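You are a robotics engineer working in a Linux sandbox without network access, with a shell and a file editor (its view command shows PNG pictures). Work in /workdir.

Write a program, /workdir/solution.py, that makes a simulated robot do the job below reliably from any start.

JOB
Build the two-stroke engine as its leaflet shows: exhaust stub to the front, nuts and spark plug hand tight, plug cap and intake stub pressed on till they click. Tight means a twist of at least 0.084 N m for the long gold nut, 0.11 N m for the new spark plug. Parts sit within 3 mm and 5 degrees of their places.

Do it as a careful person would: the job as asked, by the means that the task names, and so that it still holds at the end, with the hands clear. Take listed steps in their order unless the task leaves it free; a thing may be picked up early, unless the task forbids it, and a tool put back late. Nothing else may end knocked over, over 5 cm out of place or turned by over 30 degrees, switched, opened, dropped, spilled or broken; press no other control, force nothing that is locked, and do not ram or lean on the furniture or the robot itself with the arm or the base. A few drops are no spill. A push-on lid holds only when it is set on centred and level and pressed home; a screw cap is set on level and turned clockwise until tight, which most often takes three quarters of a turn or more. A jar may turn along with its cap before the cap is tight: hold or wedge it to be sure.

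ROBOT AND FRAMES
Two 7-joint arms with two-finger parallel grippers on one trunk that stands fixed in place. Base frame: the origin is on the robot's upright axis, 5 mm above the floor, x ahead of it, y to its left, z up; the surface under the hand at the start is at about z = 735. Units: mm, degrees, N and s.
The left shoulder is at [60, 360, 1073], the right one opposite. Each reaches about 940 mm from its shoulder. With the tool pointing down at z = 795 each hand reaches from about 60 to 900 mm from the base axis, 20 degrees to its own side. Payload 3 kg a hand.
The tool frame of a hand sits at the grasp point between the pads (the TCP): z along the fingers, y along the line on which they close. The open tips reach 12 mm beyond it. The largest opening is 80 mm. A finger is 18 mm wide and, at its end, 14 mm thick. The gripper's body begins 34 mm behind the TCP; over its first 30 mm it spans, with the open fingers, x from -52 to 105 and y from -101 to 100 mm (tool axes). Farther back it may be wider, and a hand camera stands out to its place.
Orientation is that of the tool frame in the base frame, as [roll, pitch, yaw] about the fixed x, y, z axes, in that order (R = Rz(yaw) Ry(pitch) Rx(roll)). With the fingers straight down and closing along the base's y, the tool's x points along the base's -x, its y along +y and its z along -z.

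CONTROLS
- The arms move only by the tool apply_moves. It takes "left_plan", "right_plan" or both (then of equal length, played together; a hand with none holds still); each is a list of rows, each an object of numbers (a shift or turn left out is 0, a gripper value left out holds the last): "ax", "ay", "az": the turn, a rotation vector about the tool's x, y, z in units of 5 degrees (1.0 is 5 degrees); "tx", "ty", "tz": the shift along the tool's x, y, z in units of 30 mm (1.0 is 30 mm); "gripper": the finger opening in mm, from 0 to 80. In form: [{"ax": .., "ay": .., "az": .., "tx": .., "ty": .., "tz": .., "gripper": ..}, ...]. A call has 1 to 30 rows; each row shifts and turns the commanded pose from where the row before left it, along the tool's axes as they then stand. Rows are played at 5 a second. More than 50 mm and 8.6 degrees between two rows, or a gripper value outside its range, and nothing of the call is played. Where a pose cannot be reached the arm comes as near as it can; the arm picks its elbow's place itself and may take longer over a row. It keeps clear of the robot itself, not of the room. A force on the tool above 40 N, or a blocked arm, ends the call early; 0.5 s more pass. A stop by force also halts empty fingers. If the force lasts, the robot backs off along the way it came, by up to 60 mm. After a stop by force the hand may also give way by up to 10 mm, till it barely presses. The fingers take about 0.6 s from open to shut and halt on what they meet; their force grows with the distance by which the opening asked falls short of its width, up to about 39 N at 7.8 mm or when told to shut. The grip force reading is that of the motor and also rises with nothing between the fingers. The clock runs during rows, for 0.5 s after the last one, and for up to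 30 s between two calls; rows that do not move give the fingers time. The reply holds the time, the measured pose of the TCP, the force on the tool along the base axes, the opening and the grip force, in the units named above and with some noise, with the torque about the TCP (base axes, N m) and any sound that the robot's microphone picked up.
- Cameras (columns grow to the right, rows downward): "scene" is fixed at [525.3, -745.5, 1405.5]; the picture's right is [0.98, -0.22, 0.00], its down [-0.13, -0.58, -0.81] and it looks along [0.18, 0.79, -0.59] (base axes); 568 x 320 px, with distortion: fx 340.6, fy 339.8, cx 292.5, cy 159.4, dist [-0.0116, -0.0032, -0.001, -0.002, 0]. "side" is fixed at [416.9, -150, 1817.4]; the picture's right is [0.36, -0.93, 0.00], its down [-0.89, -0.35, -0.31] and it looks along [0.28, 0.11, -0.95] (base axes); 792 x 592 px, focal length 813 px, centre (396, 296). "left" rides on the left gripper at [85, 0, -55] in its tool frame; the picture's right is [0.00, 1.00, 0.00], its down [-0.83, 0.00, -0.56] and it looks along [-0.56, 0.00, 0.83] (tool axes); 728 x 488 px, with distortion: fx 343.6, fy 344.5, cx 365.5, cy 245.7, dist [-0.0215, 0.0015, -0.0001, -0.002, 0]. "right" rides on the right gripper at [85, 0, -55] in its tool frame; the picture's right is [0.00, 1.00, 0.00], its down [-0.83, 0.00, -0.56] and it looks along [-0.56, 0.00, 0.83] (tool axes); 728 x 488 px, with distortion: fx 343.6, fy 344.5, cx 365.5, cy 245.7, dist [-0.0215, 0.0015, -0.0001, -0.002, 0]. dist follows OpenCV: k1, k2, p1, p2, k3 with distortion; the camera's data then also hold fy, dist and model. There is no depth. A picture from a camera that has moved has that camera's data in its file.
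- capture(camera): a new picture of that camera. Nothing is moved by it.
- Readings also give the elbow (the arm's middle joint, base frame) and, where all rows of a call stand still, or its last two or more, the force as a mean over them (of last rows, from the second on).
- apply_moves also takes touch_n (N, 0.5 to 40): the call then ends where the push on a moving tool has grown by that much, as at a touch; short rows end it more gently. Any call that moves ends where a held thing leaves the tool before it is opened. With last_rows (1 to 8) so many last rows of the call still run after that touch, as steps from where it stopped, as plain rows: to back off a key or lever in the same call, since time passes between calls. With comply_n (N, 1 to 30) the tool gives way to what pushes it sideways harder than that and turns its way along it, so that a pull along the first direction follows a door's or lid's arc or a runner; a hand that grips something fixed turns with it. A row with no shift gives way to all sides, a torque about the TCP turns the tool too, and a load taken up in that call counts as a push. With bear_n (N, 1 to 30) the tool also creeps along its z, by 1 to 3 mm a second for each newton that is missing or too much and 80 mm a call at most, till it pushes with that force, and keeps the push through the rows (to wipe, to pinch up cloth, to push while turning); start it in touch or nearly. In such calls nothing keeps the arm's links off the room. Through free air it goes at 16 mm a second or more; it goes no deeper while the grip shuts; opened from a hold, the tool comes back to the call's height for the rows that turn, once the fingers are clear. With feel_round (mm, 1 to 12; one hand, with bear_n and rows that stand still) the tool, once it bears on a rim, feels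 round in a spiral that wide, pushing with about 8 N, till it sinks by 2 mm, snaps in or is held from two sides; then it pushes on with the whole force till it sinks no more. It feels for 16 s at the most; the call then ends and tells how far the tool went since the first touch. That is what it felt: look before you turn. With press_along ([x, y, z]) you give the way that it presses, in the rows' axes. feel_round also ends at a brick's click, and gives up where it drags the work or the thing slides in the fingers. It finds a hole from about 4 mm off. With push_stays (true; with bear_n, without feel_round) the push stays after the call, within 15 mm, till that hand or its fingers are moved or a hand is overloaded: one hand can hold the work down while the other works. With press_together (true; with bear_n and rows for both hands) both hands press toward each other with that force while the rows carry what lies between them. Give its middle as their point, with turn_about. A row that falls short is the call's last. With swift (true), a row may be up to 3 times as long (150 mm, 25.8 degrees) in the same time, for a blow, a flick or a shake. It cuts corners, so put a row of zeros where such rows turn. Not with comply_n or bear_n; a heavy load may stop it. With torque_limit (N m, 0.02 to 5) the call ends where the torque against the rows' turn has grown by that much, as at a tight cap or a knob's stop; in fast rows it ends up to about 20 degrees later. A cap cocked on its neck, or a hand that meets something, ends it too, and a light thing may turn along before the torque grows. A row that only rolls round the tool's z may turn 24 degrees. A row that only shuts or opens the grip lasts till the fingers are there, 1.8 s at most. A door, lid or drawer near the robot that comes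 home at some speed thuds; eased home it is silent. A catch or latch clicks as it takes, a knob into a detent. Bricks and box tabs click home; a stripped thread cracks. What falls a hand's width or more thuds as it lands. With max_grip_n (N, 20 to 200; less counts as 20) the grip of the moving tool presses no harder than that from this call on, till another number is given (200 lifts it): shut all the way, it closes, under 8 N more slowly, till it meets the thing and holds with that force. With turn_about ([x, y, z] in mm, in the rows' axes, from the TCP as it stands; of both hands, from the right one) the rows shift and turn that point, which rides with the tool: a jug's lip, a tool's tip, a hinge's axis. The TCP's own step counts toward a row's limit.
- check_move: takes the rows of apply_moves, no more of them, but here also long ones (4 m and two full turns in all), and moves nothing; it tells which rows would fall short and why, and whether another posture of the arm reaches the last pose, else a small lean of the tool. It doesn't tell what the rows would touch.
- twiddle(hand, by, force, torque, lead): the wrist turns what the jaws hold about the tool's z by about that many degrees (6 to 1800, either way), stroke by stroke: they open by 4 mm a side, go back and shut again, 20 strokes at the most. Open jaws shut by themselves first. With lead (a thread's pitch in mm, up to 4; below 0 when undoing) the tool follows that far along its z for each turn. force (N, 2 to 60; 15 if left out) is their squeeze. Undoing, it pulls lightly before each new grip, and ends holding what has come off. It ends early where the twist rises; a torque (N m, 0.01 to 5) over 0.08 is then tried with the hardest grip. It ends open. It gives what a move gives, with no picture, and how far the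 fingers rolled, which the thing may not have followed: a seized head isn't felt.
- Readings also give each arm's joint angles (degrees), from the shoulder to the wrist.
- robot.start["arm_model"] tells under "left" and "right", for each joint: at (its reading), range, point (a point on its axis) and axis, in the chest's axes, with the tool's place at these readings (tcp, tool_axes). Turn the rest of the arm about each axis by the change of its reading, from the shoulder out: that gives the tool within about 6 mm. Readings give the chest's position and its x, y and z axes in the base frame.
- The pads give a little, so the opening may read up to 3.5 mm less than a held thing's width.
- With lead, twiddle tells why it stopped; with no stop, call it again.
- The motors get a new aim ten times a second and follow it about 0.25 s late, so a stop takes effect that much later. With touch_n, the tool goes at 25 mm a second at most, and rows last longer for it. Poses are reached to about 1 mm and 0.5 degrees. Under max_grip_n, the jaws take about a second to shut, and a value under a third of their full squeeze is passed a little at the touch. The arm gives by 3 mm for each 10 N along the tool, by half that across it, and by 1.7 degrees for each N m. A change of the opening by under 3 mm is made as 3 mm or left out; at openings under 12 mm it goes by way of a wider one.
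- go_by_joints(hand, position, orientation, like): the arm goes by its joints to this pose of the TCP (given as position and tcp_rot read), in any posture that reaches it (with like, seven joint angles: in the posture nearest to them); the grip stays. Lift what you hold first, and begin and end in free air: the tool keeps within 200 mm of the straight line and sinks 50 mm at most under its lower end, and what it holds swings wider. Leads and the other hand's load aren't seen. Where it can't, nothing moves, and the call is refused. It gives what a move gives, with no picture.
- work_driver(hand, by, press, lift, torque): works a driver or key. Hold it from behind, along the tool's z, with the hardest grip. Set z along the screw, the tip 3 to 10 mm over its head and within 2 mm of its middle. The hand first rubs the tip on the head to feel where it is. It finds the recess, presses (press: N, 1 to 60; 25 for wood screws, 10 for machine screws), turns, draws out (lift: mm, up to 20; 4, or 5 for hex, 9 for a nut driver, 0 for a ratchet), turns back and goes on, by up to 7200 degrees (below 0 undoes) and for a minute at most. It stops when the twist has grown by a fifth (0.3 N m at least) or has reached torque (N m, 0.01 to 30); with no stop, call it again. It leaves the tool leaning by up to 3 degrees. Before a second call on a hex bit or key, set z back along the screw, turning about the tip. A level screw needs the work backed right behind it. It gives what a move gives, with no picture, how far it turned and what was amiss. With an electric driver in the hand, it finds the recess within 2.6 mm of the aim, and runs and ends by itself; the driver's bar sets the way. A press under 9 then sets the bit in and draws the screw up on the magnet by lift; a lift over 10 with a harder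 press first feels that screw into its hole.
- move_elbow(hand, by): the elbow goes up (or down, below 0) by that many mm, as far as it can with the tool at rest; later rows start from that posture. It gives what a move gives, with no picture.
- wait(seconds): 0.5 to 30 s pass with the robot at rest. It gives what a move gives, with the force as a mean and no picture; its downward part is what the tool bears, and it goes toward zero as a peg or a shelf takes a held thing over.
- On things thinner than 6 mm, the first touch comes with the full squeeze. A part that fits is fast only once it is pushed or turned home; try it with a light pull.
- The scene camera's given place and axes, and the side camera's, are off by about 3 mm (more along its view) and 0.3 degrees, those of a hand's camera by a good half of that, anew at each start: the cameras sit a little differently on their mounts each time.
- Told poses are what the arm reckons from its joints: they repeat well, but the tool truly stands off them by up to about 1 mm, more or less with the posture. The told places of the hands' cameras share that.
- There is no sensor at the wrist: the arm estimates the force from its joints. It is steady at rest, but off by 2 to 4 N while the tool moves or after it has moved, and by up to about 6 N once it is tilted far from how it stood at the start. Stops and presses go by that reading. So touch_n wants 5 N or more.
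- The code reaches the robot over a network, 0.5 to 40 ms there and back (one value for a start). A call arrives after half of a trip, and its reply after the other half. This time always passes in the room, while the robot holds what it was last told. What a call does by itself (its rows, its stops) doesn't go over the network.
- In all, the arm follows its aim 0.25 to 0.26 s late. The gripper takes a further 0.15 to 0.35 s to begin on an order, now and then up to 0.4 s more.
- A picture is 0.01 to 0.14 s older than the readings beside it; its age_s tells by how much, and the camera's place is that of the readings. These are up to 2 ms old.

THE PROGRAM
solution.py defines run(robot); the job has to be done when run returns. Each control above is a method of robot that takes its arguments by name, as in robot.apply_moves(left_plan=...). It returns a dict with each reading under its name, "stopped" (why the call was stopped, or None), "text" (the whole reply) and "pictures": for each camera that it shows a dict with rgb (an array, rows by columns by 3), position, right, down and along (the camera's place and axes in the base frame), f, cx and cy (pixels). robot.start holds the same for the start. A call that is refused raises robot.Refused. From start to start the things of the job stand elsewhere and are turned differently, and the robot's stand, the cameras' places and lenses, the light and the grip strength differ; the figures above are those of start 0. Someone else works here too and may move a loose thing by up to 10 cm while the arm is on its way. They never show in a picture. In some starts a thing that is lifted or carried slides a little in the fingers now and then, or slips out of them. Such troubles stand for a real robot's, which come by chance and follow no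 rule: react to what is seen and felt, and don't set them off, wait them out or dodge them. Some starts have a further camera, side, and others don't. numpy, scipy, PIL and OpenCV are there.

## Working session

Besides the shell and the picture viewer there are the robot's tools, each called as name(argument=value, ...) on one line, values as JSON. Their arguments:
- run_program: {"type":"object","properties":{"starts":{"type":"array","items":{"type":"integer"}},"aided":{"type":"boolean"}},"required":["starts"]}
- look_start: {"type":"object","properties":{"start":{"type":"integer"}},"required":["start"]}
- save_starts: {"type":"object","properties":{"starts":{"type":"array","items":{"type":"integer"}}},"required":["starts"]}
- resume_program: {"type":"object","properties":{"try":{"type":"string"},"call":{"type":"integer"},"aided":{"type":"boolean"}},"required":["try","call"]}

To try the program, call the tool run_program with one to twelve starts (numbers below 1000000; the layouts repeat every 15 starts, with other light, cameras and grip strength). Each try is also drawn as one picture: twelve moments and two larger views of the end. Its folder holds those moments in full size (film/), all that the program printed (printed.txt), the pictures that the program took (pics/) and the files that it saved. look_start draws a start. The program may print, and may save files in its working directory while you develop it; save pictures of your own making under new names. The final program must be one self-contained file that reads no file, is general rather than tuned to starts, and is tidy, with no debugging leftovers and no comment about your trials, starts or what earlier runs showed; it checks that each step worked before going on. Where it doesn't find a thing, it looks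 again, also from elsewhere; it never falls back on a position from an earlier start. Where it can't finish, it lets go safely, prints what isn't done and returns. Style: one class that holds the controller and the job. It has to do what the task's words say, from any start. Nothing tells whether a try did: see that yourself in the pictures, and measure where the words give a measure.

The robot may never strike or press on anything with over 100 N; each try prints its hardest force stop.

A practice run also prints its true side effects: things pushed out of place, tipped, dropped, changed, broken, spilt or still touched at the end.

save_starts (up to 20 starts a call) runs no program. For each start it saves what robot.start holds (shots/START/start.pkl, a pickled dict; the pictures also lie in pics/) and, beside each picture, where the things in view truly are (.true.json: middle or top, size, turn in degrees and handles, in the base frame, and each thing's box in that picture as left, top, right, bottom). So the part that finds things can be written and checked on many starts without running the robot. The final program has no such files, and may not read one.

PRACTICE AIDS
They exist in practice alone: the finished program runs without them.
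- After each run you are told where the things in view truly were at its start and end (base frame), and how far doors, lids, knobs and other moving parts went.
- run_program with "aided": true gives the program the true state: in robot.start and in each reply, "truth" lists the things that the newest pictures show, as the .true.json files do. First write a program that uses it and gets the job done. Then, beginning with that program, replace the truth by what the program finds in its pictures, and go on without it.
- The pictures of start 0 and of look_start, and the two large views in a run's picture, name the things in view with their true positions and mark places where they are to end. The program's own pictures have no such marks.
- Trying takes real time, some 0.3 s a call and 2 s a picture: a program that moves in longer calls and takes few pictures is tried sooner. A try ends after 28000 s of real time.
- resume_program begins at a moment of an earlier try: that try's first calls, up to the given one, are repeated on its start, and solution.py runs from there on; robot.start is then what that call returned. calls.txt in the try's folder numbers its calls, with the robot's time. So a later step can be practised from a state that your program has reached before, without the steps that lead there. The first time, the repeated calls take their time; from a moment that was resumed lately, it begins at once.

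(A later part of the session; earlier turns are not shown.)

run_program(starts=[0], aided=true)

```text
start 0: the program ran to its end; ended at 55 s after 53 calls; force stops 0; side effects: none; picture: runs/002_start0/film.png
truly, at the start (base frame, mm): green base gasket middle [594.0, 343.0, 752.0], turned -70.0 degrees; copper head gasket middle [698.0, 380.0, 752.0], turned -70.0 degrees; finned cylinder barrel middle [515.0, 138.0, 766.0], turned 10.0 degrees; small finned head middle [654.0, 212.0, 748.0], turned -102.0 degrees; hollow dowel middle [782.0, 155.0, 743.0], turned 56.0 degrees; hollow dowel middle [763.0, -50.0, 743.0], turned 81.0 degrees; thick black washer middle [719.0, -180.0, 760.0], turned -78.0 degrees; thick black washer middle [730.0, -229.0, 760.0], turned -78.0 degrees; thick black washer middle [740.0, -278.0, 760.0], turned -78.0 degrees; thick black washer middle [751.0, -327.0, 760.0], turned -78.0 degrees; reed valve middle [804.0, 37.0, 752.0], turned -60.0 degrees; long gold nut middle [668.0, -191.0, 758.0], turned -78.0 degrees; long gold nut middle [679.0, -240.0, 758.0], turned -78.0 degrees; long gold nut middle [689.0, -289.0, 758.0], turned -78.0 degrees; long gold nut middle [700.0, -338.0, 758.0], turned -78.0 degrees; new spark plug middle [799.0, -265.0, 774.0], turned -78.0 degrees
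truly, at the end (base frame, mm): green base gasket middle [594.0, 343.0, 752.0], turned -70.0 degrees; copper head gasket middle [698.0, 380.0, 752.0], turned -70.0 degrees; finned cylinder barrel middle [515.0, 138.0, 766.0], turned 10.0 degrees; small finned head middle [654.0, 212.0, 748.0], turned -102.0 degrees; hollow dowel middle [782.0, 155.0, 743.0], turned 56.0 degrees; hollow dowel middle [763.0, -50.0, 743.0], turned 81.0 degrees; thick black washer middle [719.0, -180.0, 760.0], turned -78.0 degrees; thick black washer middle [730.0, -229.0, 760.0], turned -78.0 degrees; thick black washer middle [740.0, -278.0, 760.0], turned -78.0 degrees; thick black washer middle [751.0, -327.0, 760.0], turned -78.0 degrees; reed valve middle [804.0, 37.0, 752.0], turned -60.0 degrees; long gold nut middle [668.0, -191.0, 758.0], turned -78.0 degrees; long gold nut middle [679.0, -240.0, 758.0], turned -78.0 degrees; long gold nut middle [689.0, -289.0, 758.0], turned -78.0 degrees; long gold nut middle [700.0, -338.0, 758.0], turned -78.0 degrees; new spark plug middle [799.0, -265.0, 774.0], turned -78.0 degrees
.13, -0.09, -0.12] gap 80.1 0.1 None ["right joints allow a turn about the tool's z of: [190.0, -170.0]"]
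go right t=36.7 [ 600.5 -349.6 1080.8] err [0.5 0.4 0.8] [-0.1 -0.   0. ] F [2.0, 0.8, -1.8] M [0.11, 0.06, -0.02] gap 80.1 0.1 None ["right joints allow a turn about the tool's z of: [110.0, -210.0]"]
go left t=39.8 [ 684.4   72.6 1041.7] err [-34.22  45.09   4.95] [ 0.3  -4.11 -1.63] F [0.2, 0.7, -0.9] M [0.04, -0.07, -0.17] gap 80.1 0.2 None ['left hand out of reach, approached as far as the arm can: row 10 (row 10: the arm is stretched; short by 15.0 mm and 1.0 degrees)', "left joints allow a turn about the tool's z of: [250.0, -90.0]"]
go left t=42.1 [625.5  40.6 980.6] err [-0.51  1.09 -1.4 ] [0.18 0.14 0.1 ] F [-1.0, 0.6, -0.2] M [-0.1, 0.03, -0.04] gap 80.1 0.1 None ["left joints allow a turn about the tool's z of: [260.0, -110.0]"]
go left t=44.2 [585.1  30.7 922.6] err [-0.01 -0.86  1.58] [-0.24 -0.15  0.05] F [-1.9, -0.7, 0.3] M [0.04, -0.15, 0.11] gap 80.1 0.0 None ["left joints allow a turn about the tool's z of: [300.0, -110.0]"]
go left t=45.8 [499.4 150.3 999.9] err [-0.6  0.3 -0.1] [0.1 0.  0.2] F [0.9, -0.4, -0.7] M [0.23, 0.23, -0.05] gap 80.1 0.1 None ["left joints allow a turn about the tool's z of: [240.0, -90.0]"]
go left t=47.3 [554.  145.1 867.5] err [ 0.23 -0.44  0.7 ] [ 0.08  0.02 -0.26] F [0.3, 0.8, -0.5] M [-0.3, 0.04, -0.02] gap 80.1 0.0 None ["left joints allow a turn about the tool's z of: [270.0, -120.0]"]
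go left t=48.8 [494.3 134.4 871.5] err [ 0.31  0.48 -0.82] [ 0.12 -0.08 -0.1 ] F [0.3, 0.4, -0.7] M [0.03, 0.0, 0.0] gap 80.1 0.0 None ["left joints allow a turn about the tool's z of: [250.0, -120.0]"]
go left t=50.2 [643.9 210.6 845.9] err [-0.09  0.55  0.14] [-0.14  0.18  0.  ] F [-1.7, -0.8, -0.1] M [0.09, -0.2, -0.04] gap 80.1 0.0 None ["left joints allow a turn about the tool's z of: [270.0, -130.0]"]
go left t=51.8 [692.3 220.3 836.6] err [-0.47  0.76 -0.2 ] [ 0.04 -0.2   0.1 ] F [1.1, -1.0, 0.0] M [-0.09, -0.05, -0.06] gap 80.1 0.1 None ["left joints allow a turn about the tool's z of: [240.0, -110.0]"]
go left t=53.1 [682.8 366.9 848.7] err [-0.95 -0.63 -0.09] [-0.12  0.18  0.16] F [1.4, -1.8, -0.9] M [0.14, 0.0, -0.38] gap 80.1 0.1 None ["left joints allow a turn about the tool's z of: [230.0, -130.0]"]
go left t=54.6 [624.9 355.5 854.6] err [ 0.91 -0.42  0.28] [ 0.17 -0.37  0.  ] F [-0.6, -0.7, -0.5] M [-0.01, 0.03, 0.07] gap 80.1 0.0 None ["left joints allow a turn about the tool's z of: [260.0, -140.0]"]
```

```bash
cd /workdir; ls runs/002_start0 runs/002_start0/pics | head -90; cut -c1-700 runs/002_start0/printed.txt | head -80; head -20 runs/002_start0/calls.txt | cut -c1-300
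```

```text
runs/002_start0:
calls.txt
film
film.png
pics
printed.txt
solution.py

runs/002_start0/pics:
000_left.json
000_left.png
000_right.json
000_right.png
000_scene.json
000_scene.png
000_side.json
000_side.png
003_left.json
003_left.png
006_left.json
006_left.png
008_left.json
008_left.png
010_left.json
010_left.png
012_left.json
012_left.png
014_left.json
014_left.png
020_right.json
020_right.png
022_right.json
022_right.png
024_right.json
024_right.png
028_right.json
028_right.png
030_right.json
030_right.png
032_right.json
032_right.png
036_right.json
036_right.png
038_right.json
038_right.png
042_left.json
042_left.png
045_left.json
045_left.png
047_left.json
047_left.png
051_left.json
051_left.png
053_left.json
053_left.png
055_left.json
055_left.png
057_left.json
057_left.png
060_left.json
060_left.png
062_left.json
062_left.png
[{'name': 'green base gasket', 'centre': [594.0, 343.0, 752.0], 'size': [78.0, 78.0, 2.0], 'yaw': -70.0, 'tilt': 0, 'foot_top_z': [751.0, 753.0]}, {'name': 'copper head gasket', 'centre': [698.0, 380.0, 752.0], 'size': [78.0, 78.0, 2.0], 'yaw': -70.0, 'tilt': 0, 'foot_top_z': [751.0, 753.0]}, {'name': 'finned cylinder barrel', 'centre': [515.0, 138.0, 766.0], 'size': [90.0, 105.0, 62.0], 'yaw': 10.0, 'tilt': 0, 'foot_top_z': [735.0, 797.0]}, {'name': 'small finned head', 'centre': [654.0, 212.0, 748.0], 'size': [90.0, 86.0, 26.0], 'yaw': -102.0, 'tilt': 0, 'foot_top_z': [735.0, 761.0]}, {'name': 'hollow dowel', 'centre': [782.0, 155.0, 743.0], 'size': [11.0, 11.0, 15.0], 'yaw': 56.0, 'tilt':
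['Refused', 'start']
go right t=1.6 [ 419.5 -449.9 1079.7] err [-0.5  0.1 -0.3] [ 0.2  0.1 -0. ] F [0.2, 0.0, -1.1] M [0.1, 0.16, -0.27] gap 80.1 0.0 None ["right joints allow a turn about the tool's z of: [190.0, -250.0]"]
0.7301528453826904 clock: 1.6
left_position: [518.0, 124.6, 1143.1]
left_tcp_rot: [180.0, 0.0, -179.9]
left_force: [0.4, 0.3, 0.2]
left_moment: [-0.02, 0.12, 0.03]
left_finger_gap: 80.1
left_finger_force: 0.1
left_joint angles: [21.7, -8.1, 5.2, 117.2, 0.7, 71.0, 26.7]
left_elbow: [91.1, 339.1, 1397.1]
right_position: [419.5, -449.9, 1079.7]
right_tcp_rot: [179.8, -0.1, -180.0]
right_force: [0.2, 0.0, -1.1]
right_moment: [0.1, 0.16, -0.27]
right_finger_gap: 80.1
right_finger_force: 0.0
right_joint angles: [-2.3, -32.5, -10.9, 148.4, -6.3, 63.8, -8.7]
right_elbow: [-42.1, -370.9, 1382.9]
right joints allow a turn about the tool's z of: [190.0, -250.0]
chest position: [0.1, 0.2, 1073.1]
chest axes: [[1.0, -0.0001, -0.0001], [0.0001, 1.0, -0.0002], [0.0001, 0.0002, 1.0]] ['stopped', 'text', 'clock', 'left_position', 'left_tcp_rot', 'left_force', 'left_moment', 'left_finger_gap', 'left_finger_force', 'left_joint angles', 'left_elbow', 'right_position', 'right_tcp_rot', 'right_force', 'right_moment', 'right_finger_gap', 'right_finger_force', 'right_joint angles', 'right_elbow', "right joints allow a turn about the tool's z of", 'chest position', 'chest axes', 'truth', 'pictures'] []
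go left t=4.2 [ 897.9  148.6 1045.9] err [-0.62 -0.95 -0.58] [-0.11  0.08  0.06] F [0.1, -1.5, -0.4] M [0.16, -0.03, 0.14] gap 80.1 0.1 None ["left joints allow a turn about the tool's z of: [240.0, -90.0]"]
1.6906657218933105
go left t=5.3 [865.7 141.4 952.3] err [-0.03  0.46  0.02] [-0.16 -0.13  0.02] F [-1.0, 0.0, -0.5] M [0.06, -0.02, 0.1] gap 80.1 0.1 None ["left joints allow a turn about the tool's z of: [260.0, -100.0]"]
1.0407459735870361
go left t=6.4 [867.8 134.  903.6] err [-0.72  2.97 17.38] [ 1.33 -5.34 -0.16] F [-0.6, -1.1, -0.7] M [0.33, -0.09, -0.09] gap 80.1 0.1 None ['left hand out of reach, approached as far as the arm can: row 3 (row 3: the arm is stretched; short by 18.0 mm and 5.0 degrees)', "left joints allow a turn about the tool's z of: [240.0, -90.0]"]
0.9865460395812988
go left t=7.2 [868.4 131.9 907.4] err [ -59.06  126.97 -139.08] [-2.58 13.86 -0.07] F [-0.3, -0.8, 0.1] M [0.26, 0.11, -0.13] gap 80.1 0.0 None ['left hand out of reach, approached as far as the arm can: row 1 (row 1: the arm is stretched; short by 36.0 mm and 2.0 degrees)', "left joints allow a turn about the tool's z of: [240.0, -90.0]"]
0.7715082168579102
go left t=7.9 [868.8 121.  911.4] err [-25.87 124.68 -40.88] [-2.26 12.7  -0.04] F [-0.6, -0.1, -0.4] M [0.02, -0.01, -0.09] gap 80.1 0.2 None ['left hand out of reach, approached as far as the arm can: row 1 (row 1: the arm is stretched; short by 25.0 mm and 2.0 degrees)', "left joints allow a turn about the tool's z of: [240.0, -90.0]"]
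0.7733211517333984
go left t=8.7 [868.4 119.5 910.9] err [-27.41 124.83  24.68] [ 1.54 -6.93 -0.07] F [-0.9, -0.1, -0.1] M [0.05, 0.06, -0.07] gap 80.1 0.1 None ['left hand out of reach, approached as far as the arm can: row 1 (row 1: the arm is stretched; short by 43.0 mm and 2.0 degrees)', "left joints allow a turn about the tool's z of: [240.0, -90.0]"]
0.7158958911895752
taken ['stopped', 'text', 'taken', 'truth', 'pictures']
go left t=12.0 [ 600.8  200.1 1080.2] err [0.8 0.1 0.2] [-0.   0.1  0.1] F [-1.0, -0.7, -1.2] M [0.21, -0.15, -0.23] gap 80.1 0.0 None ["left joints allow a turn about the tool's z of: [220.0, -100.0]"]
go left t=13.9 [ 450.3  401.4 1078.9] err [ 0.3  1.4 -1.1] [-0.3 -0.2 -0. ] F [-1.6, -0.2, -0.7] M [-0.01, -0.07, -0.18] gap 80.1 0.1 None ["left joints allow a turn about the tool's z of: [250.0, -180.0]"]
go right t=17.4 [ 904.  -157.9 1049.9] err [-49.93 -30.6    3.42] [-0.32  2.28 -1.26] F [-0.9, -1.5, -0.7] M [0.07, -0.26, 0.02] gap 80.1 0.0 None ['right hand out of reach, approached as far as the arm can: row 13 (row 13: the arm is stretched; short by 14.0 mm and 1.0 degrees)', "right joints allow a turn about the tool's z of: [120.0, -210.0]"]
go right t=18.6 [ 916.1 -141.5  974.7] err [-5.04 -5.59 22.42] [ 0.19  0.44 -0.07] F [0.1, -0.3, -1.4] M [0.1, 0.0, -0.06] gap 80.1 0.0 None ['right hand out of reach, approached as far as the arm can: row 3 (row 3: the arm is stretched; short by 23.0 mm and 1.0 degrees)', "right joints allow a turn about the tool's z of: [120.0, -220.0]"]
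go right t=19.3 [ 915.  -142.1  972.9] err [-7.27 -4.55 86.68] [  3.63 -18.75  -0.1 ] F [1.1, -1.0, -0.2] M [0.09, -0.11, -0.07] gap 80.1 0.0 None ['right hand out of reach, approached as far as the arm can: row 1 (row 1: the arm is stretched; short by 27.0 mm and 6.0 degrees)', "right joints allow a turn about the tool's z of: [120.0, -220.0]"]
go right t=22.2 [ 700.2 -249.4  998.2] err [ 0.2  0.6 -1.8] [ 0.3 -0.  -0. ] F [1.3, -1.4, -0.5] M [-0.02, 0.0, -0.02] gap 80.1 0.0 None ["right joints allow a turn about the tool's z of: [120.0, -250.0]"]
go right t=24.0 [ 771.6 -239.1  951.2] err [-47.06  -6.62  34.43] [  1.33 -13.46  -4.31] F [0.8, 0.9, -3.2] M [-0.13, 0.03, 0.12] gap 80.1 0.1 None ['right hand out of reach, approached as far as the arm can: row 4 (row 4: the arm is stretched; short by 29.0 mm and 7.0 degrees)', "right joints allow a turn about the tool's z of: [120.0, -210.0]"]
go right t=25.7 [ 689.8 -262.   834.5] err [-0.19 -0.05 -1.26] [-0.04 -0.31  0.1 ] F [1.5, 0.0, -1.9] M [-0.09, 0.09, -0.05] gap 80.1 0.0 None ["right joints allow a turn about the tool's z of: [150.0, -240.0]"]
go right t=28.0 [ 818.7 -245.7  871.5] err [-0.29 -1.62 -0.82] [-0.16  0.28  0.1 ] F [-0.2, 1.7, -2.0] M [-0.1, -0.13, -0.13] gap 80.1 0.1 None ["right joints allow a turn about the tool's z of: [130.0, -220.0]"]
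go right t=29.5 [ 699.2 -249.5 1049.9] err [-0.8  0.5 -0.1] [ 0.2 -0.1 -0.2] F [1.8, 0.2, -3.2] M [0.1, 0.07, 0.03] gap 80.1 0.1 None ["right joints allow a turn about the tool's z of: [110.0, -220.0]"]
go right t=32.4 [ 680.7  -52.  1007.7] err [ 0.7  -0.2   0.86] [-0.2  0.1  0.1] F [0.0, -0.9, -1.0] M [0.1, -0.13, -0.05] gap 80.1 0.2 None ["right joints allow a turn about the tool's z of: [190.0, -160.0]"]
go right t=33.8 [689.1 -31.9 912.9] err [-0.9   0.55 -0.92] [ 0.2 -0.  -0.1] F [-1.7, -0.6, -3.0] M [-0.13, -0.09, -0.12] gap 80.1 0.1 None ["right joints allow a turn about the tool's z of: [190.0, -170.0]"]
go right t=36.7 [ 600.5 -349.6 1080.8] err [0.5 0.4 0.8] [-0.1 -0.   0. ] F [2.0, 0.8, -1.8] M [0.11, 0.06, -0.02] gap 80.1 0.1 None ["right joints allow a turn about the tool's z of: [110.0, -210.0]"]
go left t=39.8 [ 684.4   72.6 1041.7] err [-34.22  45.09   4.95] [ 0.3  -4.11 -1.63] F [0.2, 0.7, -0.9] M [0.04, -0.07, -0.17] gap 80.1 0.2 None ['left hand out of reach, approached as far as the arm can: row 10 (row 10: the arm is stretched; short by 15.0 mm and 1.0 degrees)', "left joints allow a turn about the tool's z of: [250.0, -90.0]"]
go left t=42.1 [625.5  40.6 980.6] err [-0.51  1.09 -1.4 ] [0.18 0.14 0.1 ] F [-1.0, 0.6, -0.2] M [-0.1, 0.03, -0.04] gap 80.1 0.1 None ["left joints allow a turn about the tool's z of: [260.0, -110.0]"]
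go left t=44.2 [585.1  30.7 922.6] err [-0.01 -0.86  1.58] [-0.24 -0.15  0.05] F [-1.9, -0.7, 0.3] M [0.04, -0.15, 0.11] gap 80.1 0.0 None ["left joints allow a turn about the tool's z of: [300.0, -110.0]"]
go left t=45.8 [499.4 150.3 999.9] err [-0.6  0.3 -0.1] [0.1 0.  0.2] F [0.9, -0.4, -0.7] M [0.23, 0.23, -0.05] gap 80.1 0.1 None ["left joints allow a turn about the tool's z of: [240.0, -90.0]"]
go left t=47.3 [554.  145.1 867.5] err [ 0.23 -0.44  0.7 ] [ 0.08  0.02 -0.26] F [0.3, 0.8, -0.5] M [-0.3, 0.04, -0.02] gap 80.1 0.0 None ["left joints allow a turn about the tool's z of: [270.0, -120.0]"]
go left t=48.8 [494.3 134.4 871.5] err [ 0.31  0.48 -0.82] [ 0.12 -0.08 -0.1 ] F [0.3, 0.4, -0.7] M [0.03, 0.0, 0.0] gap 80.1 0.0 None ["left joints allow a turn about the tool's z of: [250.0, -120.0]"]
go left t=50.2 [643.9 210.6 845.9] err [-0.09  0.55  0.14] [-0.14  0.18  0.  ] F [-1.7, -0.8, -0.1] M [0.09, -0.2, -0.04] gap 80.1 0.0 None ["left joints allow a turn about the tool's z of: [270.0, -130.0]"]
go left t=51.8 [692.3 220.3 836.6] err [-0.47  0.76 -0.2 ] [ 0.04 -0.2   0.1 ] F [1.1, -1.0, 0.0] M [-0.09, -0.05, -0.06] gap 80.1 0.1 None ["left joints allow a turn about the tool's z of: [240.0, -110.0]"]
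go left t=53.1 [682.8 366.9 848.7] err [-0.95 -0.63 -0.09] [-0.12  0.18  0.16] F [1.4, -1.8, -0.9] M [0.14, 0.0, -0.38] gap 80.1 0.1 None ["left joints allow a turn about the tool's z of: [230.0, -130.0]"]
go left t=54.6 [624.9 355.5 854.6] err [ 0.91 -0.42  0.28] [ 0.17 -0.37  0.  ] F [-0.6, -0.7, -0.5] M [-0.01, 0.03, 0.07] gap 80.1 0.0 None ["left joints allow a turn about the tool's z of: [260.0, -140.0]"]
1 1.6 s apply_moves
2 4.2 s apply_moves
3 4.2 s capture
4 5.3 s apply_moves
5 5.3 s capture
6 6.4 s apply_moves
7 6.4 s capture
8 7.2 s apply_moves
9 7.2 s capture
10 7.9 s apply_moves
11 7.9 s capture
12 8.7 s apply_moves
13 8.7 s capture
14 12.0 s apply_moves
15 13.9 s apply_moves
16 17.4 s apply_moves
17 17.4 s capture
18 18.6 s apply_moves
19 18.6 s capture
20 19.3 s apply_moves
```

```bash
cd /workdir; cat > dev/mont.py <<'E'
import sys,cv2,numpy as np,os
# usage: mont.py out cols scale rot files...
out,cols,sc,rot=sys.argv[1],int(sys.argv[2]),float(sys.argv[3]),int(sys.argv[4])
ims=[]
for f in sys.argv[5:]:
    crop=None
    if '@' in f: f,c=f.split('@'); crop=[int(v) for v in c.split(',')]
    m=cv2.imread(f)
    if crop: m=m[crop[1]:crop[3],crop[0]:crop[2]]
    if rot: m=m[::-1,::-1]
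    m=cv2.resize(m,None,fx=sc,fy=sc,interpolation=cv2.INTER_CUBIC if sc>1 else cv2.INTER_AREA)
    cv2.putText(m,'/'.join(f.split('/')[-3::2]) if 'pics' in f else os.path.basename(f),(4,14),0,0.45,(0,255,255),1)
    ims.append(m)
H=max(m.shape[0] for m in ims);W=max(m.shape[1] for m in ims)
ims=[np.pad(m,((0,H-m.shape[0]),(0,W-m.shape[1]),(0,0))) for m in ims]
while len(ims)%cols: ims.append(ims[0]*0)
cv2.imwrite('/workdir/view/'+out+'.png',np.vstack([np.hstack(ims[k:k+cols]) for k in range(0,len(ims),cols)]))
E
cd runs/002_start0/pics; python3 /workdir/dev/mont.py a 2 1.35 1 003_left.png 006_left.png 020_right.png 022_right.png;  python3 /workdir/dev/mont.py b 2 1.35 1 028_right.png 030_right.png 032_right.png 036_right.png; python3 /workdir/dev/mont.py c 2 1.35 1 038_right.png 042_left.png 045_left.png 047_left.png; python3 /workdir/dev/mont.py d 2 1.2 1 051_left.png 053_left.png 055_left.png 057_left.png 060_left.png 062_left.png
```

```text
(no output)
```

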